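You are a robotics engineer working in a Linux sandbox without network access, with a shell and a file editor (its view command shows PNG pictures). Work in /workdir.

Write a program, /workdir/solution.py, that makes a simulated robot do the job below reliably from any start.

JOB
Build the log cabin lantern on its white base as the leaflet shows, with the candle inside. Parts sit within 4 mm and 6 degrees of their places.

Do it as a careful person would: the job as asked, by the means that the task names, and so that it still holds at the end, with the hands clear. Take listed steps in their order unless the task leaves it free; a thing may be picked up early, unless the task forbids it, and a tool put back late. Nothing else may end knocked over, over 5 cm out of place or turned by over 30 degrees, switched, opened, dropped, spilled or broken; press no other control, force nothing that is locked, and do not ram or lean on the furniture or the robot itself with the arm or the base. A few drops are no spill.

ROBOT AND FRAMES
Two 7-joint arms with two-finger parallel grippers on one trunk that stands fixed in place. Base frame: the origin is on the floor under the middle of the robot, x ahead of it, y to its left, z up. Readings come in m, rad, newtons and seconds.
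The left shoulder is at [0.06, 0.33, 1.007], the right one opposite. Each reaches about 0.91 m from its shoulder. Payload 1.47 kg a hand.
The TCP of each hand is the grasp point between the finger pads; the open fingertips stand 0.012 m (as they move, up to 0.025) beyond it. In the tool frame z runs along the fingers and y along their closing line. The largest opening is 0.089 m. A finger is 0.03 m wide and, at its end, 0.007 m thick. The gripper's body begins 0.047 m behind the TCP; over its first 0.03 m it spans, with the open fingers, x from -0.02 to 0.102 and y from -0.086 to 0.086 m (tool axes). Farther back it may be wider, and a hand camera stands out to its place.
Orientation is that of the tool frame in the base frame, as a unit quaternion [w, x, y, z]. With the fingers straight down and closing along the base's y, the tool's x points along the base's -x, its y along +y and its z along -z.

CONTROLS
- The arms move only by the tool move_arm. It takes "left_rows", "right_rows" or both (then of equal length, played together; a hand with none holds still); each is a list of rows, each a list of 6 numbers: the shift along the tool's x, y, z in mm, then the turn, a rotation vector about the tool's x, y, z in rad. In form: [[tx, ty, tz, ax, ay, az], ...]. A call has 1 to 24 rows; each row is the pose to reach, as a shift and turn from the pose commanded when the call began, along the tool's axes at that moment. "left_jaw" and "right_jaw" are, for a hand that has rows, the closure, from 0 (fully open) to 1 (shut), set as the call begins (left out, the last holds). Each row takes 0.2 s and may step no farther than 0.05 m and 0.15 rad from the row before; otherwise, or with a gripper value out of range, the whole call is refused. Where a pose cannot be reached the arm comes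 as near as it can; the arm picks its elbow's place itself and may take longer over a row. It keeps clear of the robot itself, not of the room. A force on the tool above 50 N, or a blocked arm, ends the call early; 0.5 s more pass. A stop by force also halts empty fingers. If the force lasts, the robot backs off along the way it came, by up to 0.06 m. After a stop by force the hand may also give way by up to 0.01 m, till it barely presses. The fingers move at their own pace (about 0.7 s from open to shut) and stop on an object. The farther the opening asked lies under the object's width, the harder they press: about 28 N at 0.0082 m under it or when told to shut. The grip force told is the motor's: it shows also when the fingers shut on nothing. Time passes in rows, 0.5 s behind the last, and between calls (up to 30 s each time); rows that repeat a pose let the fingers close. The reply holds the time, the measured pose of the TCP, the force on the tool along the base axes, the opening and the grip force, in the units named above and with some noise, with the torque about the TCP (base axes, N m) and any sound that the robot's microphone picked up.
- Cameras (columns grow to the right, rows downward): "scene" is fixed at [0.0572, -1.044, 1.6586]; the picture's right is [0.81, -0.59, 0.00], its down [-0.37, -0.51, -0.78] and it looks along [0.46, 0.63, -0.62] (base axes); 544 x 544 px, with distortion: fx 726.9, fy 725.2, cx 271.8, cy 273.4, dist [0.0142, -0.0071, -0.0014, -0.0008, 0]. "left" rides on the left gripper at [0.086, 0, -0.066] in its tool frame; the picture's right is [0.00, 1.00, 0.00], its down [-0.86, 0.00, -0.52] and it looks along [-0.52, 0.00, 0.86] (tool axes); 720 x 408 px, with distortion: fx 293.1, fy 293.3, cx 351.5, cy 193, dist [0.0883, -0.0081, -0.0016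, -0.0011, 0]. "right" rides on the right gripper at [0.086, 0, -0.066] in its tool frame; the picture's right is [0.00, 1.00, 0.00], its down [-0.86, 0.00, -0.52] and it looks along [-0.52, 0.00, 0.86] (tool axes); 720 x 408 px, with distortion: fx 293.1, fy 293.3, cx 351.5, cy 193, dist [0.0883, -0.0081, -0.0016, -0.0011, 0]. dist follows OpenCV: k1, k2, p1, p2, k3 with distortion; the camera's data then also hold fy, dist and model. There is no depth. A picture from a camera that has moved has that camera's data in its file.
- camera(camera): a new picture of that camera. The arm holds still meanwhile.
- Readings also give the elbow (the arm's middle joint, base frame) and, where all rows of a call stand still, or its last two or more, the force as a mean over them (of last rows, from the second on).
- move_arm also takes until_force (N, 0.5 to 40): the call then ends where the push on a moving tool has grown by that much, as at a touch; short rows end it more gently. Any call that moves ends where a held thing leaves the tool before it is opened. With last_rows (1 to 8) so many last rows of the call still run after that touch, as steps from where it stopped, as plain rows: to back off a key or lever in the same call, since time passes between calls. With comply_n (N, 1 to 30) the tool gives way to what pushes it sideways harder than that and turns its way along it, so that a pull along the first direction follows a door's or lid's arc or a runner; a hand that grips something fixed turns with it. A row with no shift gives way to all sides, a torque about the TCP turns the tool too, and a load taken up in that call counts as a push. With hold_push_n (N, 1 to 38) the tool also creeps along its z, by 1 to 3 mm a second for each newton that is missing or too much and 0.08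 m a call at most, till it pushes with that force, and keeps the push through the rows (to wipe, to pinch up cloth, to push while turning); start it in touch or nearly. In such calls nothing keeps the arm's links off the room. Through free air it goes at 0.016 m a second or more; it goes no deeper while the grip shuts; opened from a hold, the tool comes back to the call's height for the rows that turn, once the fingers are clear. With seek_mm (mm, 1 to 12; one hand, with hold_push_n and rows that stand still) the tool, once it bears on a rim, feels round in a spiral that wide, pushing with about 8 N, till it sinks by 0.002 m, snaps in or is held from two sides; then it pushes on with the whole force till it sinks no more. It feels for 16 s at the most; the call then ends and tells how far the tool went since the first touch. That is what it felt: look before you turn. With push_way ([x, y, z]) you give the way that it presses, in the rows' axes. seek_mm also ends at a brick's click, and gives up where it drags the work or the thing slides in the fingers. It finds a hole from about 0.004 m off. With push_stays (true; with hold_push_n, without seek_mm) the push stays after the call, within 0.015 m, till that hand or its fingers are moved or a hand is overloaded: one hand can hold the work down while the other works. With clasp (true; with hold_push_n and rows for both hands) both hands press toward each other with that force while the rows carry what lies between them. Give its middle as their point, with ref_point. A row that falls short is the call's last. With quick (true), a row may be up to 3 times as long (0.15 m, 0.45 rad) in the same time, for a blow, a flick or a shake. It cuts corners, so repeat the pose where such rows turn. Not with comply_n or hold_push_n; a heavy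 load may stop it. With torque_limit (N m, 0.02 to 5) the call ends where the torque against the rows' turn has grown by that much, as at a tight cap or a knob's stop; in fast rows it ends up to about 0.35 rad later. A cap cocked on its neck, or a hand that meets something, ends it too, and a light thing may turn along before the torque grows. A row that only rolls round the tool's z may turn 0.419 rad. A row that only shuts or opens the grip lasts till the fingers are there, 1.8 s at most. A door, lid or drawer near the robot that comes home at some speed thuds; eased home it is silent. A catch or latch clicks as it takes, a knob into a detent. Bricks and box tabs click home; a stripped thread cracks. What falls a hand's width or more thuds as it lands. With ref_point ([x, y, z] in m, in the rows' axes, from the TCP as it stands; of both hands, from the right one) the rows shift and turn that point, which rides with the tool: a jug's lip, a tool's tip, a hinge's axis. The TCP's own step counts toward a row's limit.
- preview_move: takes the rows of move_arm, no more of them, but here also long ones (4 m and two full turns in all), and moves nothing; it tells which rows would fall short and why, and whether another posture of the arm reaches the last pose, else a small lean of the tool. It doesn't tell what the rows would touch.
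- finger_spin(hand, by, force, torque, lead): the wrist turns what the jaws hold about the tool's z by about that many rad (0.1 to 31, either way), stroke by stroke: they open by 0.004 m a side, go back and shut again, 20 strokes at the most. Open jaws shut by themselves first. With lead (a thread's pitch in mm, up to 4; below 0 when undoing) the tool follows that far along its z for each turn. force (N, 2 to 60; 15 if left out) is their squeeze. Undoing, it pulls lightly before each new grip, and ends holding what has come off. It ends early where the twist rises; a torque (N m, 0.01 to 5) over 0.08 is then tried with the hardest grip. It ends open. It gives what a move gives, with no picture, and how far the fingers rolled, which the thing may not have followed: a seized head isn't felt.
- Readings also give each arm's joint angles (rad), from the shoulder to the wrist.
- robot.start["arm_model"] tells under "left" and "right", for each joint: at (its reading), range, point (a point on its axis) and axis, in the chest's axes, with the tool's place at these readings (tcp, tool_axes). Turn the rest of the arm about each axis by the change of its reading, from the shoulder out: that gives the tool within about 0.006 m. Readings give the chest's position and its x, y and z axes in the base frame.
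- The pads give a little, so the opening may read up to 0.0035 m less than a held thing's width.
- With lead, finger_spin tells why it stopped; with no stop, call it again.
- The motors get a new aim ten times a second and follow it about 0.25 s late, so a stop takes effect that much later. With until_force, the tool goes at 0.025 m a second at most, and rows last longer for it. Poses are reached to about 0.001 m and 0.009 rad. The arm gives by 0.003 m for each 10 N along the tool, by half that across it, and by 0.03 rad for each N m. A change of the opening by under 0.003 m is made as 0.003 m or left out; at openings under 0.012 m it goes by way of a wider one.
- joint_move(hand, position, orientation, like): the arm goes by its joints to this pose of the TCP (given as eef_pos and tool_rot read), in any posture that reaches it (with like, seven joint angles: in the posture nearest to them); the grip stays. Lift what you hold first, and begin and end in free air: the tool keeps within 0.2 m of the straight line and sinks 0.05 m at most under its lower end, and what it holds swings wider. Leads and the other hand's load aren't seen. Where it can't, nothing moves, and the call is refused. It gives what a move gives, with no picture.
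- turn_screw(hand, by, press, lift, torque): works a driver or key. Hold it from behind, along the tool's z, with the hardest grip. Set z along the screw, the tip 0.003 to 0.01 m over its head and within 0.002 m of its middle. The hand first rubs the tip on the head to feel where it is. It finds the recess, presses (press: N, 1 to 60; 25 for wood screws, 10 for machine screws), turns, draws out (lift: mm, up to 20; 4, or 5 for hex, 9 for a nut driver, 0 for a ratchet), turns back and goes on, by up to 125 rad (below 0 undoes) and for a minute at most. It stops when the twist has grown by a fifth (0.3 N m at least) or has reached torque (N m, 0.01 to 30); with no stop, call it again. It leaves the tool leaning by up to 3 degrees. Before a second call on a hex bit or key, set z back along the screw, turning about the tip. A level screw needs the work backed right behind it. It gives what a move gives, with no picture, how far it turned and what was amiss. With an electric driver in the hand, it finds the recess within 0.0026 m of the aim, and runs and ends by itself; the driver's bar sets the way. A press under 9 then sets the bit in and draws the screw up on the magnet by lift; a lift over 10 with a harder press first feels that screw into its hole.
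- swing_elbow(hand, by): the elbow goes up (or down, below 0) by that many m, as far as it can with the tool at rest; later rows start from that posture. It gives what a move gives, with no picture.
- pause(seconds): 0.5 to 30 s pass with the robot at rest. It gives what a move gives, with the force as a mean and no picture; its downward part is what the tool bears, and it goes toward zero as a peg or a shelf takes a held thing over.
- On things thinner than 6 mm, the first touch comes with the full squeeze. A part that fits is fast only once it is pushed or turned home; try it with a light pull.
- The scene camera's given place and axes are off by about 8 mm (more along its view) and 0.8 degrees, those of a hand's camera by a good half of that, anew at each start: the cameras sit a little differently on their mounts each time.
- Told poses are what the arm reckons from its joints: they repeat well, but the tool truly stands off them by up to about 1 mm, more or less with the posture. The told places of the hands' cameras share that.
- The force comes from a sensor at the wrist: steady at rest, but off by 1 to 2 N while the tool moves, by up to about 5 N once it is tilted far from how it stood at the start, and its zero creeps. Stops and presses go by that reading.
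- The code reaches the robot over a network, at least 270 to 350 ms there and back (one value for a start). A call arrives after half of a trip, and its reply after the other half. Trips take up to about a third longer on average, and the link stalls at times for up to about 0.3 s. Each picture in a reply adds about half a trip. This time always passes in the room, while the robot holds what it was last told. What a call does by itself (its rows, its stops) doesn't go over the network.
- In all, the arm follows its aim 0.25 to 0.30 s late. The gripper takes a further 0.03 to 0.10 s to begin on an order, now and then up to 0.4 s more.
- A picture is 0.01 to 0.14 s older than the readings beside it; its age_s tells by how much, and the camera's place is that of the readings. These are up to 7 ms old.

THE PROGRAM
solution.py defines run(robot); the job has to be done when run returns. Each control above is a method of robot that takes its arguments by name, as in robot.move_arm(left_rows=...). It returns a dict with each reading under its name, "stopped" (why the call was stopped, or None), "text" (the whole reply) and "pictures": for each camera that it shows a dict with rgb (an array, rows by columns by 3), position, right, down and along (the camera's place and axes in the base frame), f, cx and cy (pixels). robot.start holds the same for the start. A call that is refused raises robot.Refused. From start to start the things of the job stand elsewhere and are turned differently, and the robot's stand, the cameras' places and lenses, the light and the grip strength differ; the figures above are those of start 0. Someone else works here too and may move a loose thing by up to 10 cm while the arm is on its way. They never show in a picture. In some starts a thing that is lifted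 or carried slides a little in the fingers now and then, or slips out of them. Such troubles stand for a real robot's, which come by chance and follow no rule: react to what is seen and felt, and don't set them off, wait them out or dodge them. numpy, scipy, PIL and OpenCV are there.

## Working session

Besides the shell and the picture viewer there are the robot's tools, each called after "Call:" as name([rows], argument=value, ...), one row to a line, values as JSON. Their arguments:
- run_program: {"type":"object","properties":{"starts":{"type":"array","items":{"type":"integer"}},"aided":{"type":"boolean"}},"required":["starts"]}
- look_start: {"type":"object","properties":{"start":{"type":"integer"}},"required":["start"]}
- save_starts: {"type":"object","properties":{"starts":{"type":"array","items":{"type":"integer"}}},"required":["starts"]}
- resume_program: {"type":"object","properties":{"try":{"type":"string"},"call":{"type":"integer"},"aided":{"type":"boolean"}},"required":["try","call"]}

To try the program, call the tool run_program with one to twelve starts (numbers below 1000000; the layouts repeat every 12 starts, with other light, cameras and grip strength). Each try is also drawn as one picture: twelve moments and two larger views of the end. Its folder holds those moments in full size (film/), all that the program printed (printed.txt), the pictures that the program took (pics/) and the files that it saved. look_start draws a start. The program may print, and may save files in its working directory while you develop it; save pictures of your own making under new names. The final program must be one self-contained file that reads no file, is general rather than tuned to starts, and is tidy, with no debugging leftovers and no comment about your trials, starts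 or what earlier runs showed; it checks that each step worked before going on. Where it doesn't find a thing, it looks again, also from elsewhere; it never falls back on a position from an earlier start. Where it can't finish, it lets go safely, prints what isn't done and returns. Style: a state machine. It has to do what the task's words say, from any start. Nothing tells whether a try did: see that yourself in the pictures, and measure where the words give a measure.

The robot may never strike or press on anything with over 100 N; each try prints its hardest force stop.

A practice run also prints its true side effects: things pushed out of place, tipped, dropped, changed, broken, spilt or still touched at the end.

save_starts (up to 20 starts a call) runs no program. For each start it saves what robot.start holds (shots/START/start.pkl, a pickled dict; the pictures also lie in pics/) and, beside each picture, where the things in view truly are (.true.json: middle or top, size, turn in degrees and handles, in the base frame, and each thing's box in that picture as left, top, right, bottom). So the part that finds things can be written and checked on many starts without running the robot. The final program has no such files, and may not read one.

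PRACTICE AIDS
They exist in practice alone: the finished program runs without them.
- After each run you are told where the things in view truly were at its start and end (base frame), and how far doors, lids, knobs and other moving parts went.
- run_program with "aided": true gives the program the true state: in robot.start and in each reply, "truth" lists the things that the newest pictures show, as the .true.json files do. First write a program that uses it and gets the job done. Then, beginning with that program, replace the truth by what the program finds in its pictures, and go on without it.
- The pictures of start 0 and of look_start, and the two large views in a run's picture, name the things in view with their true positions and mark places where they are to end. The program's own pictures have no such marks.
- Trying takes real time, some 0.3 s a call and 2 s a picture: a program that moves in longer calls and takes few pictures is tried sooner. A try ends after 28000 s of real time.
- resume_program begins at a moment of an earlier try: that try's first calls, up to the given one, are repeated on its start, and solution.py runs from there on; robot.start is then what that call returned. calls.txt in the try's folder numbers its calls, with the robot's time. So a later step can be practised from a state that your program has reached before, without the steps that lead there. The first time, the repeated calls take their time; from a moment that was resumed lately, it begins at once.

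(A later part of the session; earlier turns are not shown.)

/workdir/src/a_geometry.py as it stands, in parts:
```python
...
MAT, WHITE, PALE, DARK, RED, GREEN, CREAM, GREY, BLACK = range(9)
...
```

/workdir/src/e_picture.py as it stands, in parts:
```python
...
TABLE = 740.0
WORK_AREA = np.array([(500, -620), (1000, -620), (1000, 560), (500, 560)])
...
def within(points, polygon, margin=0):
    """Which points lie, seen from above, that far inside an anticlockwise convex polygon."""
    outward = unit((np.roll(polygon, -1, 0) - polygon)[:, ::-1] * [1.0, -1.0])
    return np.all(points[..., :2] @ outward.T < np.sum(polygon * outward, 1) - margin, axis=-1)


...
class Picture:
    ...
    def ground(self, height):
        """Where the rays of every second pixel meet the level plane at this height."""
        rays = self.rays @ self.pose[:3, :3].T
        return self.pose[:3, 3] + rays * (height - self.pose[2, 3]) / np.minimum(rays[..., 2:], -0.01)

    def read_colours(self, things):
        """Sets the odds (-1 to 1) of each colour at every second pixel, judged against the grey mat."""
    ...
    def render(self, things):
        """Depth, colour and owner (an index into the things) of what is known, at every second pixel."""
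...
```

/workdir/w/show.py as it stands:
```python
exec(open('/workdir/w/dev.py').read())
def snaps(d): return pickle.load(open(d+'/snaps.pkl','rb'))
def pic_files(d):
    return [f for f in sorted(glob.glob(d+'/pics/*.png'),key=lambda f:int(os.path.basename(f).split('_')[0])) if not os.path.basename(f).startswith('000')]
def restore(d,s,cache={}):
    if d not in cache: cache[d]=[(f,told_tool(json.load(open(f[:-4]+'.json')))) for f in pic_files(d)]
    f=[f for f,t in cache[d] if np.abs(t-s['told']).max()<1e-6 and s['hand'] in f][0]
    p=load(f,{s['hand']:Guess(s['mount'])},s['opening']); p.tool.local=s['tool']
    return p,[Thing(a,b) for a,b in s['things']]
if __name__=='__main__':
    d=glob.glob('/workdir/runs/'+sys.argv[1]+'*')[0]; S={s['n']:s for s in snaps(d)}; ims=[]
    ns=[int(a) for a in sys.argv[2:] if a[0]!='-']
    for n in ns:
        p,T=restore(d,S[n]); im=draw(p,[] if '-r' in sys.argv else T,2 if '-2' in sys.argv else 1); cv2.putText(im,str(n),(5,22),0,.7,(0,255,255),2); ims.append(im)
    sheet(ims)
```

View /workdir/runs/012_start0/film.png

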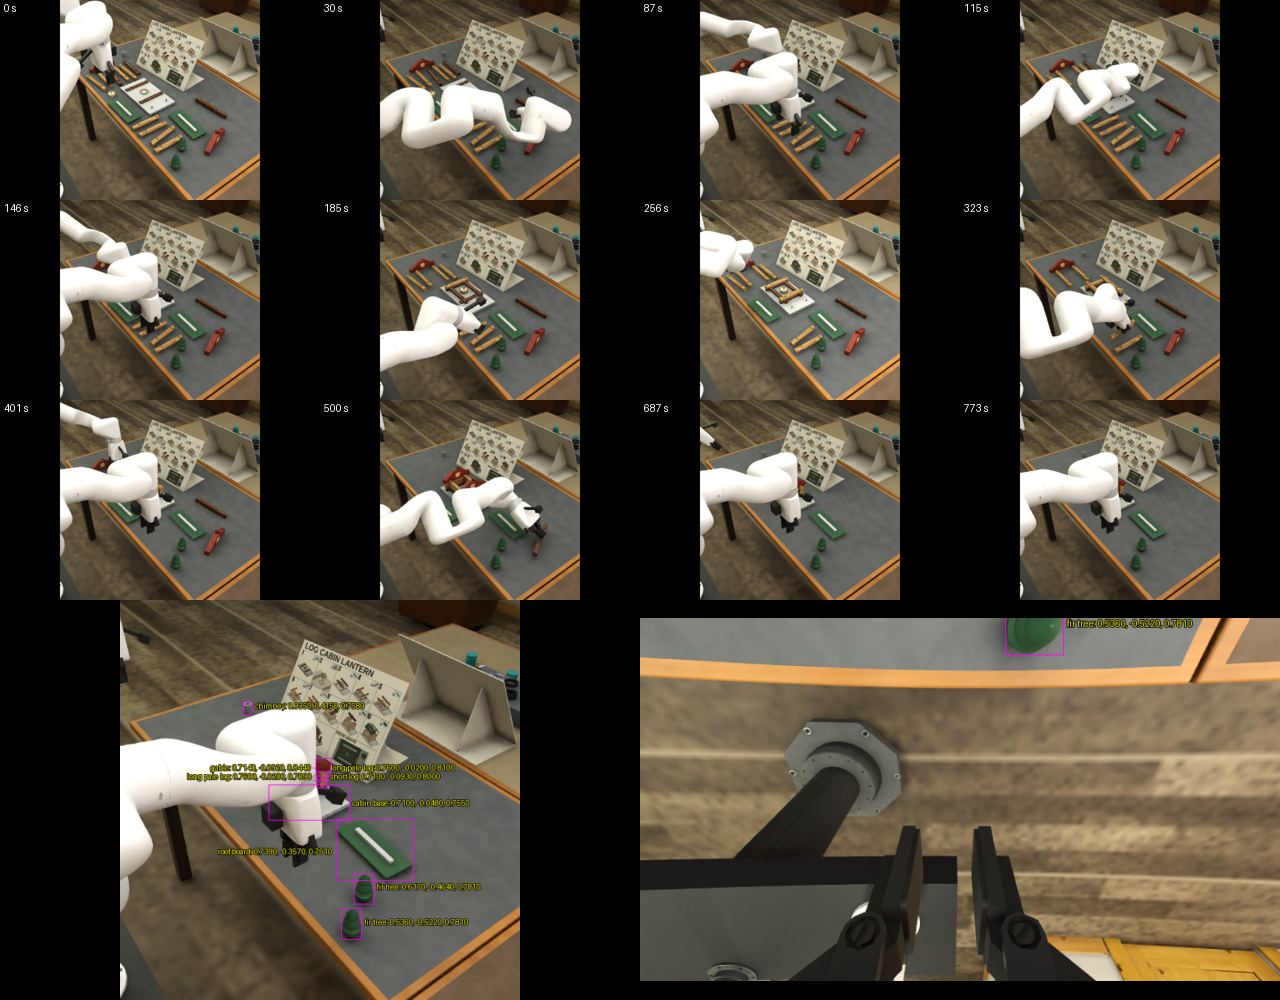

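```bash
cd /workdir; grep -v "^ *[0-9]* *[0-9]*     " runs/012_start0/log.txt | grep -v "GRASP\|CARRY\|APPROACH\|CHOOSE\|LINE_UP\|RELEASE\|LOWER" | cut -c1-190; cut -c1-100 w/o1.txt
```

```text
   0   0 SURVEY
  39  20   gather upright 16
  39  20   gather upright [('short log', array([ 594.7, -354. ,  740. ]), 1.0), ('short log', array([ 583.1, -290.3,  739.9]), 1.0), ('short log', array([ 579.7, -231.6,  739.8]), 1.0)]
  39  20   survey 19 [] [875.5  70.4] [array([ 2.4, -5.2, -6.4,  0.4,  0.2,  0.4]), array([ 0. ,  2.9,  1.7,  0.2,  0. , -0.3])] cpu 18.8
  39  20   plan candle [553.8  69.6 739.9] final [709.3 -23.3 756.1] left z [  1.  -1. -10.] [  2.  -1. -10.] w 38 at [ 3.4  0.9 32.3] cost 0.2 cpu 0.1
  63  23   see candle e0.86 c0.76 s1.00 moved [ 0.2  0.1  0.   0.  -0.  -0.1] slack [ 0.1 -0.2  0.3]
  73  28   see candle e0.84 c0.72 s0.99 moved [ 0.3 -0.1 -0.2 -0.1 -0.2 -0. ] slack [ 0.2 -0.4  0.2]
  76  30   see candle e0.83 c0.72 s0.99 moved [-0.1 -0.1  0.2 -0.1  0.1 -0. ] slack [ 0.1 -0.2  0.2]
  84  34   see candle e0.80 c0.72 s0.98 moved [ 0.5 -0.2  0.  -0.   0.  -0. ] slack [ 0.3 -0.1  0.1]
  84  34   seated candle [ 0.4 -0.2 -0.  -0.   0.   0. ]
  84  34   plan dark log [650.7 216.3 739.5] final [759.2 -21.9 756.1] right z [ 1.  6. -8.] [ 1.  6. -8.] w 22.8 at [-25.6   1.8  31.8] cost 1.0 cpu 0.2
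  95  39   see dark log e0.92 c0.59 s0.86 moved [-0.2 -0.  -0.  -0.  -0.   0.2] slack [-0.5  0.6  1. ]
 107  46   see dark log e0.82 c0.66 s0.82 moved [ 0.4 -0.2  0.   0.6 -0.2 -0.1] slack [-0.2  0.2  1.1]
 110  48   see dark log e0.81 c0.64 s0.81 moved [-0.   0.1  0.2  0.2  0.2 -0. ] slack [0.  0.2 1. ]
 118  52   see dark log e0.81 c0.68 s0.86 moved [ 0.1  0.2 -0.2  0.   0.  -0.1] slack [0.  0.3 1. ]
 118  52   seated dark log [ 0.3  0.2 -0.2  0.   0.  -0.1]
 118  52   plan dark log [793.  249.1 739.6] final [659.4 -25.2 756.1] left z [  2.  -2. -10.] [  2.  -2. -10.] w 22.8 at [-3.8 -3.7 31.7] cost 0.9 cpu 0.0
 126  56   see dark log e0.84 c0.77 s1.00 moved [-0.  -0.  -0.1  0.   0.  -0.2] slack [ 0.1 -0.1 -0.2]
 137  63   see dark log e0.61 c0.65 s0.87 moved [-0.5  0.2  0.3 -0.2  0.3 -0. ] slack [-0.  -0.4  0.1]
 140  65   see dark log e0.67 c0.63 s0.87 moved [-0.4  0.1 -0.5  0.2  0.3  0. ] slack [-0.  -0.2  0.2]
 148  69   see dark log e0.82 c0.65 s0.99 moved [ 0.4  0.1 -0.2 -0.1 -0.1 -0.1] slack [-0.1  0.1  0.2]
 148  69   seated dark log [ 0.4  0.1 -0.2 -0.1 -0.1 -0.1]
 148  69   plan short log [ 579.7 -231.5  739.9] final [707.6  46.8 766.8] right z [ 3. -0. -9.] [ 3.  0. -9.] w 22.8 at [ 5.7  0.  29.9] cost 0.2 cpu 0.1
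 155  72   see short log e0.74 c0.61 s1.00 moved [ 0.2 -0.1  0.   0.   0.  -0.1] slack [0.1 0.1 0.6]
 165  77   see short log e0.68 c0.51 s0.85 moved [ 0.   0.1  0.4 -0.7 -0.  -0.2] slack [-0.3  0.4  0.5]
 168  79   see short log e0.74 c0.34 s0.85 moved [-0.  -0.  -0.   0.1  0.1 -0. ] slack [-0.1  0.3  0.6]
 176  83   see short log e0.79 c0.73 s1.00 moved [-0.5  0.   0.   0.  -0.  -0.2] slack [-0.1  0.3  0.6]
 176  83   seated short log [-0.2  0.1  0.   0.  -0.   0. ]
 176  83   plan short log [ 583.  -290.2  739.9] final [711.4 -93.5 766.9] right z [  2.  -0. -10.] [  2.   0. -10.] w 22.8 at [-3.1 -0.  28.5] cost 0.1 cpu 0.1
 181  86   see short log e0.80 c0.33 s1.00 moved [ 0.2 -0.3  0.  -0.   0.  -0.1] slack [ 0.2 -0.2  0.5] LOST short log LOST short log
 181  86 SEARCH
 189  91   gather upright []
 189  91   gather fallen []
 189  91   gather upright []
 189  91   gather fallen []
 189  91   gather piled []
 189  91   gather piled []
 224 109   gather upright [('short log', array([ 594.6, -353.7,  740. ]), 1.0), ('short log', array([ 584.7, -411.4,  740.1]), 1.0)]
 224 109   plan short log [ 583.  -290.2  739.9] final [711.1 -93.2 767. ] right z [  2.  -0. -10.] [  2.   0. -10.] w 22.8 at [-3.1 -0.  28.5] cost 0.1 cpu 0.1
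 229 111   see short log e0.80 c0.78 s1.00 moved [-0.1 -0.3  0.  -0.   0.  -0.1] slack [ 0.1 -0.   0.8]
 239 116   see short log e0.78 c0.81 s0.91 moved [ 0.  -0.3  0.  -0.  -0.1  0.1] slack [-0.   0.3  0.6]
 242 118   see short log e0.78 c0.82 s0.91 moved [ 0.1 -0.   0.1 -0.1 -0.1 -0. ] slack [0.  0.3 0.7]
 250 122   see short log e0.80 c0.85 s0.99 moved [ 0.2  0.   0.1 -0.1  0.   0. ] slack [-0.1  0.2  0.9]
 250 122   seated short log [-0.2  0.1  0.1 -0.1  0.   0.3]
 250 122   plan pale log [533.8 221.4 739.9] final [759.4 -21.9 777.8] right z [-0.  6. -8.] [ 0.  6. -8.] w 22.8 at [25.6 -1.8 31.8] cost 1.0 cpu 0.2
 257 126   see pale log e0.90 c0.80 s0.86 moved [ 0.3  0.7 -0.1 -0.  -0.  -0.3] slack [-0.7  0.7  0.5]
 268 132   see pale log e0.83 c0.50 s0.76 moved [-0.4 -0.1  0.7 -0.3 -0.2  0.5] slack [0.2 0.3 0.9]
 272 134   see pale log e0.85 c0.62 s0.77 moved [-0.1  0.1 -0.4  0.4  0.3 -0. ] slack [-0.   0.1  0.8]
 280 138   see pale log e0.73 c0.68 s0.86 moved [-0.3  0.5  0.1 -0.1  0.   0. ] slack [0.  0.1 0.7]
 280 138   seated pale log [-0.6  0.5  0.1 -0.1  0.  -0.1]
 280 138   plan pale log [747.5 215.5 739.4] final [659.5 -25.1 777.7] left z [  0.  -2. -10.] [  0.  -2. -10.] w 22.8 at [-3.1 -0.  28.5] cost 0.0 cpu 0.1
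 287 141   see pale log e0.82 c0.86 s1.00 moved [-0.5 -0.3 -0.   0.  -0.1  0.1] slack [-0.2 -0.1 -0.3]
 297 147   see pale log e0.61 c0.74 s0.87 moved [ 0.2  0.3 -1.   0.4 -0.1  0. ] slack [ 0.1 -0.6  0.1]
 300 149   see pale log e0.67 c0.72 s0.87 moved [ 0.5  0.2  0.3  0.7 -0.   0. ] slack [ 0.  -0.1 -0. ]
 308 153   see pale log e0.82 c0.70 s0.99 moved [ 0.5  0.1  0.1  0.  -0.   0.1] slack [ 0.1 -0.1 -0.1]
 308 153   seated pale log [ 0.5  0.2  0.   0.  -0.   0. ]
 308 153   plan short log [ 594.9 -353.7  740. ] final [707.7  46.9 788.5] right z [ 3.  1. -9.] [ 3.  0. -9.] w 22.8 at [-5.7 -0.  29.9] cost 0.3 cpu 0.0
 315 156   see short log e0.77 c0.66 s1.00 moved [-0.2 -0.2  0.  -0.   0.  -0.8] slack [ 0.1 -0.4  0.8]
 326 162   see short log e0.75 c0.52 s0.85 moved [-0.1 -0.2 -0.1  0.2  0.1 -0.1] slack [-0.2  0.8  0.7]
 330 164   see short log e0.74 c0.43 s0.85 moved [ 0.  -0.1  0.  -0.4 -0.1 -0. ] slack [-0.1  0.3  0.6]
 338 168   see short log e0.74 c0.38 s0.99 moved [ 0.6  0.3 -0.  -0.2 -0.1  0.1] slack [-0.   0.4  0.6]
 338 168   seated short log [ 0.7  0.5 -0.  -0.2 -0.1  0.5]
 338 168   plan short log [ 584.8 -411.6  740.1] final [711.7 -93.2 788.6] right z [ 3. -0. -9.] [ 3.  0. -9.] w 22.8 at [ 5.7  0.  29.9] cost 0.2 cpu 0.1
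 342 171   see short log e0.75 c0.56 s1.00 moved [ 0.1 -0.2  0.   0.   0.  -0.2] slack [ 0.  -0.1  0.7]
 352 176   see short log e0.75 c0.38 s0.85 moved [ 0.3  0.2 -0.1  0.  -0.4  0.1] slack [-0.1  0.3  0.6]
 355 178   see short log e0.70 c0.46 s0.85 moved [ 0.   0.   0.1 -0.1  0.2  0.1] slack [0.1 0.3 1.1]
 363 182   see short log e0.74 c0.34 s1.00 moved [-0.4  0.4 -0.   0.1  0.   0.2] slack [-0.1  0.   0.8]
 363 182   seated short log [-0.7  0.1 -0.1  0.   0.   0.6]
 363 182   plan pale log [589.5 234.2 739.7] final [759.7 -21.9 799.4] right z [ 1.  6. -8.] [ 0.  6. -8.] w 22.8 at [25.6 -1.8 31.8] cost 1.1 cpu 0.1
 371 186   see pale log e0.88 c0.84 s0.87 moved [ 0.1  0.4 -0.   0.   0.   0. ] slack [-0.5  0.3  0.8]
 382 192   see pale log e0.87 c0.39 s0.76 moved [0.2 0.1 0.9 0.2 0.2 0. ] slack [-0.2 -0.1  0.8]
 386 194   see pale log e0.85 c0.28 s0.75 moved [ 0.1  0.1  0.1  0.2 -0.   0. ] slack [0.1 0.  0.8]
 393 198   see pale log e0.68 c0.31 s0.85 moved [ 0.1  0.2  0.  -0.   0.   0.1] slack [0.1 0.1 1. ]
 393 198   seated pale log [-0.4  0.7  0.  -0.1  0.   0. ]
 393 198   plan pale log [702.8 227.3 739.6] final [660.1 -25.2 799.4] left z [  0.  -2. -10.] [  0.  -2. -10.] w 22.8 at [-3.1 -0.  28.5] cost 0.0 cpu 0.0
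 401 201   see pale log e0.85 c0.86 s1.00 moved [-0.1  0.1  0.   0.   0.  -0.1] slack [ 0.  -0.2 -0.1]
 412 207   see pale log e0.63 c0.54 s0.87 moved [ 0.2  0.2 -0.6  0.3 -0.6  0. ] slack [ 0.2 -0.4 -0. ]
 416 209   see pale log e0.62 c0.46 s0.87 moved [0.  0.1 0.  0.4 0.  0. ] slack [ 0.1 -0.2 -0.1]
 424 213   see pale log e0.75 c0.40 s0.99 moved [ 0.4  0.5  0.2  0.  -0.   0.2] slack [-0.  -0.1 -0.2]
 424 213   seated pale log [0.6 1.  0.1 0.  0.  0.2]
 424 213   plan gable [643.4 363.8 739.8] final [708.4  46.6 810.1] left z [  3.   0. -10.] [  3.   0. -10.] w 22.2 at [-3.6 -0.  55.8] cost 0.1 cpu 0.1
 429 216   see gable e0.92 c0.79 s1.00 moved [-0.6  0.2  0.  -0.   0.   0. ] slack [ 0.3 -0.1 -0.2]
 439 221   see gable e0.81 c0.81 s0.98 moved [-0.9  0.2 -2.9 -0.   0.4 -0.1] slack [ 0.1  0.2 -0.5]
 442 223   see gable e0.80 c0.81 s0.98 moved [ 0.  -0.1 -0.2 -0.1 -0.1  0. ] slack [ 0.2  0.1 -0.4]
 451 227   see gable e0.89 c0.80 s0.98 moved [-0.   0.   0.1 -0.1  0.1 -0.1] slack [ 0.2 -0.  -0.3]
 451 227   seated gable [ 0.8 -0.3  0.1 -0.1  0.1  0.6]
 451 227   plan gable [ 766.7 -524.3  739.9] final [711.9 -93.3 810.3] right z [  2.   1. -10.] [  3.   0. -10.] w 22.2 at [ 3.6  0.  55.8] cost 0.2 cpu 0.0
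 460 231   see gable e0.89 c0.83 s1.00 moved [ 0.1  0.2 -0.1 -0.  -0.   0. ] slack [0.1 0.1 0.3]
 470 236   see gable e0.82 c0.83 s0.97 moved [ 0.   0.3  0.2  0.1  0.1 -0.2] slack [-0.2  0.3  0.8]
 473 238   see gable e0.78 c0.82 s0.97 moved [-0.   0.1 -0.   0.1 -0.   0. ] slack [-0.1  0.4  1. ]
 482 242   see gable e0.82 c0.83 s0.99 moved [-0.1  0.6  0.2 -0.  -0.1  0.1] slack [-0.2  0.3  0.8]
 482 242   seated gable [-1.1  0.9  0.1 -0.  -0.1  0.7]
 482 242   plan ridge [ 919.  -341.1  739.4] STAGE [ 780. -540.  740.] right z [ 9. -1. -5.] [ 2. -8. -5.] w 8 at [ -2.9 -10.7  52.3] cost 7.1 cpu 0.9
 487 245   see ridge e0.69 c0.58 s0.57 moved [-0.3 -0.6 -0.  -0.  -0.   0.2] slack [ 0.3 -0.1  0.1]
 497 250   see ridge e0.88 c0.61 s0.71 moved [ 0.2 -0.2 -0.5 -0.1 -0.4  0.1] slack [0. 0. 0.]
 500 252   see ridge e0.84 c0.65 s0.71 moved [-0.  -0.1 -0.  -0.2  0.1 -0. ] slack [0. 0. 0.]
 508 256   see ridge e0.60 c0.60 s0.59 moved [ 0.3  0.1 -0.  -0.  -0.   0.1] slack [0.1 0.1 0.7]
 508 256   plan ridge [ 779.8 -540.3  740. ] final [710.5 -24.2 861.7] right z [ 3.  2. -9.] [-0.  3. -9.] w 18 at [24.5  0.  33.5] cost 0.5 cpu 0.0
 515 260   see ridge e0.65 c0.78 s0.89 moved [ 0.   0.3 -0.  -0.  -0.  -0. ] slack [-0.   0.1  0.5]
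 526 266   see ridge e0.64 c0.60 s0.60 moved [ 1.3  0.2 -0.8  0.1 -1.2  0. ] slack [-0.2  0.1  0.9]
 529 268   see ridge e0.60 c0.60 s0.61 moved [ 1.2  0.2 -0.8  0.3 -1.5  0. ] slack [ 0.1 -0.   0.7]
 532 270   see ridge e0.57 c0.63 s0.61 moved [-0.6  0.2 -0.1  0.3  1.2 -0.1] slack [ 0.1 -0.1  0.9]
 534 272   see ridge e0.72 c0.61 s0.61 moved [-0.   0.   0.8  0.1 -0.6  0. ] slack [-0.  -0.2  0.9]
 536 274   see ridge e0.68 c0.63 s0.61 moved [-0.   0.  -0.  -0.   0.2 -0. ] slack [0.  0.  0.6]
 554 284   see ridge e0.66 c0.74 s0.94 moved [-0.7  0.  -0.2  0.1  0.   0.1] slack [ 0.  -0.2  0.8]
 554 284   seated ridge [ 0.2  1.1 -0.2  0.1  0.  -0.1]
 554 284   plan board [542.6 -84.6 739.5] STAGE [668.6 -24.8 847.9] right z [ -0.   2. -10.] [ 5.  2. -8.] w 14.0 at [-0.6 -0.  41.4] cost 19.1 cpu 2.2
 561 287   see board e0.71 c0.71 s0.76 moved [0.  0.4 0.1 0.1 0.  0.1] slack [-0.7  0.3  0.7]
 572 293   see board e0.75 c0.61 s0.66 moved [ 0.6 -0.5  0.5 -0.3 -0.3  0.1] slack [ 0.4 -0.1  0.6]
 575 295   see board e0.75 c0.60 s0.67 moved [-0.1  0.1  0.1  0.3 -0.2 -0. ] slack [ 0.1 -0.1  0.8]
 583 299   see board e0.76 c0.71 s0.75 moved [ 0.2  0.4 -0.2 -0.2 -0.1 -0. ] slack [ 0.2 -0.4  0.7]
 583 299   plan board [668.4 -24.6 847.5] final [751.3 -21.9 847. ] left z [ 3. -9.  2.] [ 3. -9. -2.] w 5.6 at [113.6   3.1   9.9] cost 15.9 cpu 0.1
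 591 302   see board e0.54 c0.16 s0.68 moved [-0.6 -0.1  0.2  0.4  0.3 -0.1] slack [ 0.3 -0.1 -1.4]
 604 309   see board e0.06 c0.05 s0.48 moved [ 2.5  3.5  0.6  0.1  0.6 -4.7] slack [ 0.1  0.2 -1. ]
 607 311   see board e0.11 c0.10 s0.52 moved [ 0.8  6.6  0.8 -0.1  0.4 -5.4] slack [-0.   0.3 -1.6]
 610 313   see board e0.10 c0.29 s0.52 moved [ 0.1 -0.2  0.6  0.1  0.4  0. ] slack [-0.1  0.2 -1.2]
 638 328   see board e0.08 c0.25 s0.52 moved [ 0.1 -0.1 -0.6  0.3 -0.4  0.1] slack [ 0.1  0.2 -1. ]
 641 330   see board e0.09 c0.20 s0.52 moved [ 0.5  0.   0.6 -0.   0.3 -0.3] slack [ 0.   0.1 -1.2]
 644 332   see board e0.07 c0.11 s0.46 moved [ 0.7  1.9  0.4  0.3  0.2 -1.7] slack [-0.   0.1 -1. ]
 646 334   see board e0.53 c0.30 s0.52 moved [-8.7  3.9  3.  -0.5  1.6 -3.9] slack [-0.  -0.  -0.6]
 650 336   see board e0.58 c0.19 s0.52 moved [-2.  -0.2 -0.  -0.3  0.  -0.1] slack [-0.1  0.  -0.7]
 652 337 PUT_BACK
 658 341   see board e0.45 c0.32 s0.46 moved [ 0.4  0.2  0.2  0.6 -0.  -0.2] slack [-0.1  0.1 -0.4]
 667 345   see board e0.20 c0.17 s0.76 moved [-0.2 -0.8  1.1  0.1 -0.6  0.7] slack [-0.3  0.2 -0.5]
 667 345 SEARCH
 679 350   gather upright []
 679 350   gather fallen []
 679 350   gather upright []
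 679 350   gather fallen []
 679 350   gather piled []
 679 350   gather piled []
 715 367   gather upright []
 715 367   gather fallen []
 715 367   gather upright []
 715 367   gather fallen []
 715 367   gather piled []
 715 367   gather piled []
 758 385   gather upright []
 758 385   gather fallen []
 758 385   gather upright []
 758 385   gather fallen []
 758 385   gather piled []
 758 385   gather piled []
 758 385 FINISH
12 t3.2 left 4 left 0 [] maxerr 1.8 t19.1 [-0.1 -0.1 -0.6 -0.3 -0.   0. ] [ 0.3  0.4 -1.9  0.   0.3 
13 t3.2 left 6 left 3 left 2 left 2 left 2 ['tree', 'chimney'] maxerr 1.7 t26.2 [ 0.   0.1 -0.3  0.2
14 t3.2 left 5 left 0 [] maxerr 1.5 t17.2 [ 0.1  0.  -0.6  0.7  0.3  0.1] [ 0.3  0.2 -1.4  0.2  0.  
15 t3.1 left 7 left 3 left 2 left 1 left 1 ['tree'] maxerr 1.7 t25.5 [-0.1 -0.  -0.1 -0.1  0.2  0. ]
16 t3.2 left 7 left 1 left 0 [] maxerr 1.7 t23.2 [ 0.  -0.1 -0.8 -0.3 -0.5 -0.5] [ 0.4  0.3 -1.5 -0.
17 t3.5 left 3 left 0 [] maxerr 1.4 t17.5 [-0.   0.1 -0.7 -0.1 -0.2 -0.1] [ 0.3  0.2 -1.1 -0.2  0.1 
```

```bash
cd /workdir && python3 w/show.py 012_start0 86 299 302 309 334 345; awk '$2>=299 && $2<=345' runs/012_start0/log.txt | cut -c1-170 | grep -v see
```

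```text
 583 299 CHOOSE
 583 299   plan board [668.4 -24.6 847.5] final [751.3 -21.9 847. ] left z [ 3. -9.  2.] [ 3. -9. -2.] w 5.6 at [113.6   3.1   9.9] cost 15.9 cpu 0.1
 583 299 APPROACH
 587 300     join r 0 [ 449.7 -450.1  979.4] F [ 0.   0.  -0.4] w23.1 
 591 301     join l 0 [675.4 121.8 866.3] F [-0.4  0.   0.8] w31.3 
 591 302 GRASP
 595 303     move l 14 [656.4  87.6 853.6] F [-0.3 -0.1  0.6] w14.1 
 597 304     move l 1 [656.5  87.4 854.2] F [-0.8 -0.4  2.5] w6.1 
 597 304 CARRY
 599 305     move l 6 [656.   88.2 893.8] F [-0.4 -0.2 -0.2] w6.1 
 600 306     join l 0 [656.6  88.3 954. ] F [-0.2  0.  -0.1] w6.1 
 603 307     join l 0 [749.9  90.4 954.6] F [-0.4  0.1  0.5] w6.1 
 604 308     join l 0 [750.6  91.6 896.8] F [-0.2  0.1  0.1] w6.1 
 604 308 LINE_UP
 607 310     move l 6 [745.7  86.7 877.1] F [-0.2 -0.1  0.1] w6.1 
 610 312     move l 2 [742.6  85.1 881. ] F [-0.2  0.1 -0.2] w6.1 
 610 313 LOWER
 614 314     move l 15 [743.1  84.1 874.1] F [0.5 0.1 1.4] w6.1 stopped in row 9 (left hand): the force on the tool changed by as much as was asked; the c
 615 315     move l 2 [741.   85.4 878.2] F [-0.1 -0.1 -0.3] w6.1 
 617 316     move l 12 [742.9  84.1 873.6] F [ 0.5 -0.1  1.1] w6.1 stopped in row 8 (left hand): the force on the tool changed by as much as was asked; the c
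 618 317     move l 2 [742.1  84.8 876.4] F [0.2 0.1 0.7] w6.1 
 621 318     move l 12 [745.   85.1 872.5] F [0.2 0.  1.3] w6.1 stopped in row 8 (left hand): the force on the tool changed by as much as was asked; the c
 622 319     move l 2 [741.   84.7 876.8] F [0.2 0.1 0.5] w6.1 
 624 320     move l 11 [742.9  84.5 873.5] F [0.6 0.1 1.5] w6.1 stopped in row 8 (left hand): the force on the tool changed by as much as was asked; the c
 626 321     move l 2 [742.4  85.3 875.7] F [0.7 0.1 0.7] w6.1 
 628 322     move l 11 [744.6  84.  871.9] F [ 1.1 -0.9  1.8] w6.1 stopped in row 8 (left hand): the force on the tool changed by as much as was asked; the c
 629 323     move l 2 [742.   86.7 875.7] F [ 0.  -0.3  0.3] w6.1 
 632 324     move l 11 [743.1  85.8 872.3] F [ 0.9 -0.1  1.2] w6.1 stopped in row 7 (left hand): the force on the tool changed by as much as was asked; the c
 633 325     move l 2 [741.5  83.3 875.4] F [0.1 0.2 0.8] w6.1 
 636 326     move l 11 [743.7  84.2 870.5] F [ 1.6 -0.7  1.8] w6.1 stopped in row 9 (left hand): the force on the tool changed by as much as was asked; the c
 638 327     move l 6 [741.7  84.  902.9] F [ 0.  -0.1 -0.2] w6.1 
 638 327 LINE_UP
 641 329     move l 7 [742.4  84.8 880.1] F [-0.2 -0.1  0. ] w6.1 
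 644 331     move l 2 [739.4  84.  882.6] F [0.  0.1 0. ] w6.1 
 646 333     move l 2 [739.5  82.7 882. ] F [ 0.2 -0.3  0.1] w6.1 
 650 335     move l 3 [735.7  90.1 884. ] F [-0.2  0.2  1. ] w6.1 
 652 337     move l 2 [735.8  91.4 883.9] F [ 0.2 -0.3  0.5] w6.1 
 652 337 PUT_BACK
 654 338     join l 0 [ 735.4   91.2 1014.5] F [-0.4  0.1 -0.2] w6.1 
 657 339     join l 0 [ 657.3   87.7 1013.9] F [-0.3 -0.2  0. ] w6.1 
 658 340     join l 0 [657.6  88.7 893.6] F [-0.3 -0.1  0.1] w6.1 
 664 342     move l 24 [646.2  89.7 857. ] F [-0.6 -0.1  1.6] w6.3 stopped in row 23 (left hand): the force on the tool changed by as much as was asked; the 
 664 342 RELEASE
 665 343     move l 1 [647.2  89.8 856.4] F [0.1 0.  0.4] w14.7 
 667 344     move l 6 [665.6 123.1 869.9] F [-0.1 -0.1  0.6] w14.7 
 667 345 CHOOSE
 667 345 SEARCH
```

View /workdir/w/a.png

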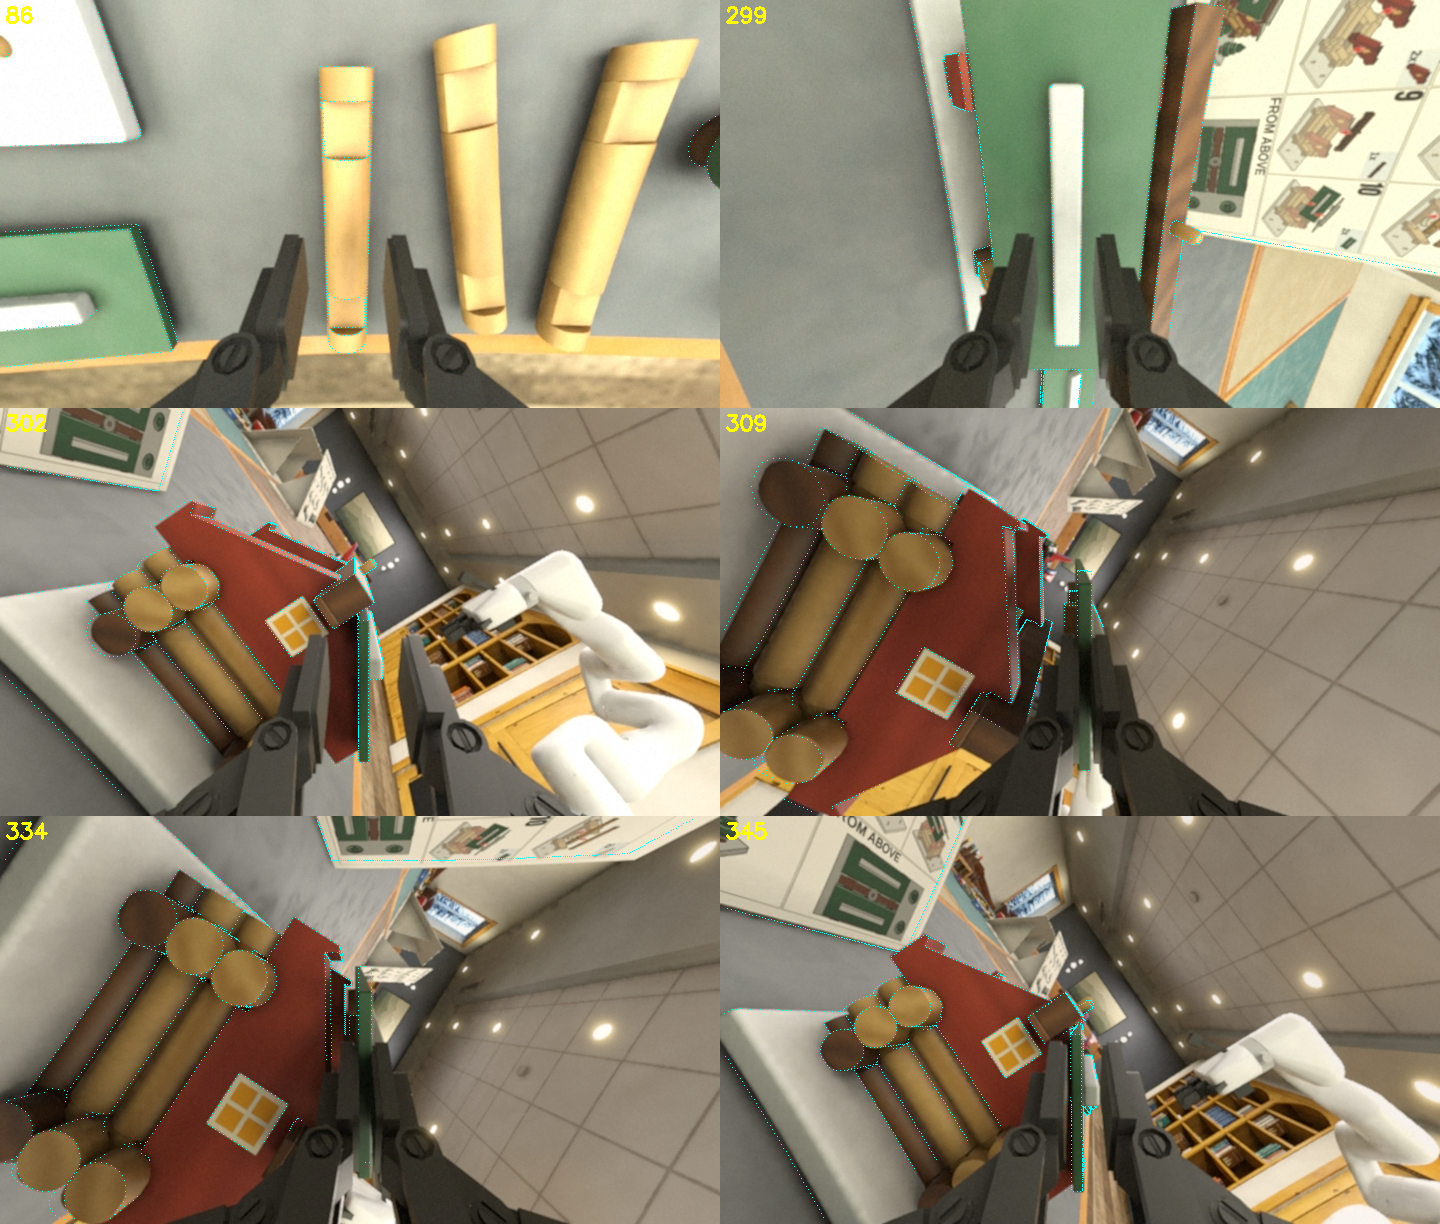

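```bash
cd /workdir && cat > w/t16.py <<'E'
# colour statistics over a run's pictures
exec(open('/workdir/w/show.py').read().split("if __name__")[0])
NM='MAT WHITE PALE DARK RED GREEN CREAM GREY BLACK'.split()
rows=[]
for d in sys.argv[1:]:
    S={s['n']:s for s in snaps(d)}
    for n,s in list(S.items()):
        if n>300: continue
        p,T=restore(d,s); p.read_colours(T)
        _,col,own=p.render(T)
        sm=cv2.GaussianBlur(p.smooth,(0,0),0.8)[::2,::2]; logs=np.log(sm+4)
        bare=(col==MAT)&(own<0)&(np.ptp(logs,axis=2)<0.3)&(logs[...,1]>3.8)&within(p.ground(TABLE),WORK_AREA)
        if bare.sum()<300: continue
        ref=np.median(logs[bare],0)
        for c in range(1,8):
            m=ndimage.binary_erosion(col==c)
            if m.sum()>20:
                i=np.random.choice(m.sum(),min(m.sum(),150),replace=False)
                rows.append(np.c_[np.full(len(i),c),np.full(len(i),n),sm[m][i],(logs[m]-ref)[i],p.odds[c][m][i]])
R=np.vstack(rows); np.save('w/col2.npy',R)
for c in range(1,8):
    r=R[R[:,0]==c]; print(NM[c],len(r),'odds %.2f'%r[:,8].mean())
    for lo,hi in((0,60),(60,110),(110,170),(170,215),(215,235),(235,247),(247,256)):
        q=r[(r[:,2]>=lo)&(r[:,2]<hi)]
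        if len(q)>60: print('   R',lo,hi,len(q),'red',np.percentile(q[:,5]-q[:,6],[3,50,97]),'blue',np.percentile(q[:,7]-q[:,6],[3,50,97]),'light',np.percentile(q[:,5:8].mean(1),[3,50,97]),'odds %.2f'%q[:,8].mean())
E
OMP_NUM_THREADS=1 python3 w/t16.py runs/012_start0
```

```text
WHITE 11100 odds 0.41
   R 60 110 822 red [-0.1   0.02  0.05] blue [-0.12 -0.03 -0.  ] light [-0.76 -0.4  -0.12] odds -1.00
   R 110 170 1770 red [-0.02  0.02  0.15] blue [-0.37 -0.02  0.01] light [-0.28  0.03  0.29] odds -0.90
   R 170 215 1821 red [0.   0.02 0.04] blue [-0.05 -0.01  0.03] light [0.13 0.35 0.57] odds 0.29
   R 215 235 1103 red [0.   0.02 0.03] blue [-0.03 -0.    0.03] light [0.35 0.53 0.69] odds 0.89
   R 235 247 1069 red [0.   0.02 0.03] blue [-0.01  0.01  0.05] light [0.42 0.61 0.74] odds 0.97
   R 247 256 4465 red [-0.01  0.02  0.03] blue [-0.    0.07  0.12] light [0.48 0.59 0.73] odds 1.00
PALE 11814 odds 0.85
   R 0 60 110 red [0.22 0.34 0.45] blue [-0.96 -0.62 -0.33] light [-2.23 -1.58 -1.04] odds 0.56
   R 60 110 1026 red [0.24 0.34 0.42] blue [-0.7  -0.57 -0.31] light [-1.13 -0.75 -0.48] odds 0.83
   R 110 170 2275 red [0.25 0.31 0.38] blue [-0.7  -0.57 -0.38] light [-0.64 -0.33 -0.03] odds 0.99
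   R 170 215 3007 red [0.22 0.28 0.36] blue [-0.79 -0.49 -0.36] light [-0.22  0.03  0.3 ] odds 0.99
   R 215 235 1896 red [0.21 0.25 0.32] blue [-0.64 -0.45 -0.36] light [-0.02  0.2   0.4 ] odds 0.99
   R 235 247 1318 red [0.19 0.24 0.29] blue [-0.61 -0.44 -0.36] light [0.07 0.24 0.47] odds 0.96
   R 247 256 2182 red [0.05 0.2  0.27] blue [-0.53 -0.42 -0.36] light [0.15 0.31 0.47] odds 0.36
DARK 11775 odds 0.89
   R 0 60 3159 red [0.18 0.37 0.47] blue [-0.48 -0.32 -0.13] light [-1.95 -1.4  -1.01] odds 0.93
   R 60 110 3260 red [0.18 0.37 0.47] blue [-0.46 -0.3  -0.09] light [-1.17 -0.87 -0.42] odds 0.92
   R 110 170 4395 red [0.19 0.3  0.42] blue [-0.43 -0.23 -0.1 ] light [-0.55 -0.22  0.03] odds 0.86
   R 170 215 931 red [0.17 0.29 0.37] blue [-0.35 -0.22 -0.1 ] light [-0.2  -0.02  0.19] odds 0.79
RED 5893 odds 0.90
   R 0 60 111 red [0.57 1.01 1.28] blue [-0.36 -0.24 -0.1 ] light [-2.44 -1.73 -1.17] odds 0.95
   R 60 110 1342 red [0.58 0.96 1.06] blue [-0.37 -0.24 -0.11] light [-1.32 -1.04 -0.71] odds 0.95
   R 110 170 2327 red [0.47 0.9  1.08] blue [-0.36 -0.25 -0.1 ] light [-1.01 -0.6  -0.22] odds 0.91
   R 170 215 1763 red [0.34 0.87 0.95] blue [-0.31 -0.24 -0.11] light [-0.49 -0.35  0.03] odds 0.90
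   R 215 235 247 red [0.15 0.68 0.89] blue [-0.93 -0.2  -0.1 ] light [-0.35 -0.12  0.32] odds 0.60
GREEN 9840 odds 0.99
   R 0 60 1153 red [-0.51 -0.41 -0.2 ] blue [-0.44 -0.33 -0.18] light [-1.78 -1.2  -0.61] odds 0.99
   R 60 110 5839 red [-0.4  -0.31 -0.23] blue [-0.33 -0.26 -0.2 ] light [-0.58 -0.2  -0.04] odds 1.00
   R 110 170 2847 red [-0.32 -0.25 -0.19] blue [-0.28 -0.21 -0.17] light [-0.17 -0.04  0.04] odds 0.98
CREAM 10182 odds 0.32
   R 0 60 266 red [-0.28 -0.24  0.21] blue [-0.44 -0.28 -0.15] light [-1.2  -0.75 -0.66] odds -1.00
   R 60 110 1087 red [-0.27  0.02  0.35] blue [-0.36 -0.24 -0.11] light [-0.8  -0.62 -0.21] odds -0.78
   R 110 170 1605 red [-0.    0.08  0.29] blue [-0.4  -0.16 -0.07] light [-0.42 -0.01  0.27] odds 0.58
   R 170 215 2006 red [0.03 0.07 0.11] blue [-0.23 -0.14 -0.07] light [0.04 0.32 0.57] odds 0.75
   R 215 235 1548 red [0.04 0.05 0.09] blue [-0.21 -0.09 -0.07] light [0.3  0.5  0.69] odds 0.60
   R 235 247 759 red [0.03 0.05 0.08] blue [-0.2  -0.08 -0.06] light [0.34 0.53 0.74] odds 0.58
   R 247 256 2911 red [-0.    0.03  0.08] blue [-0.19 -0.08  0.03] light [0.39 0.55 0.67] odds 0.19
GREY 519 odds 0.69
   R 60 110 74 red [0.01 0.02 0.03] blue [-0.08 -0.05 -0.03] light [-0.65 -0.38 -0.06] odds -0.20
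   R 110 170 197 red [0.01 0.02 0.03] blue [-0.05 -0.02 -0.01] light [-0.09  0.31  0.42] odds 0.75
   R 170 215 228 red [0.01 0.01 0.02] blue [-0.02 -0.01 -0.01] light [0.31 0.41 0.45] odds 1.00
```

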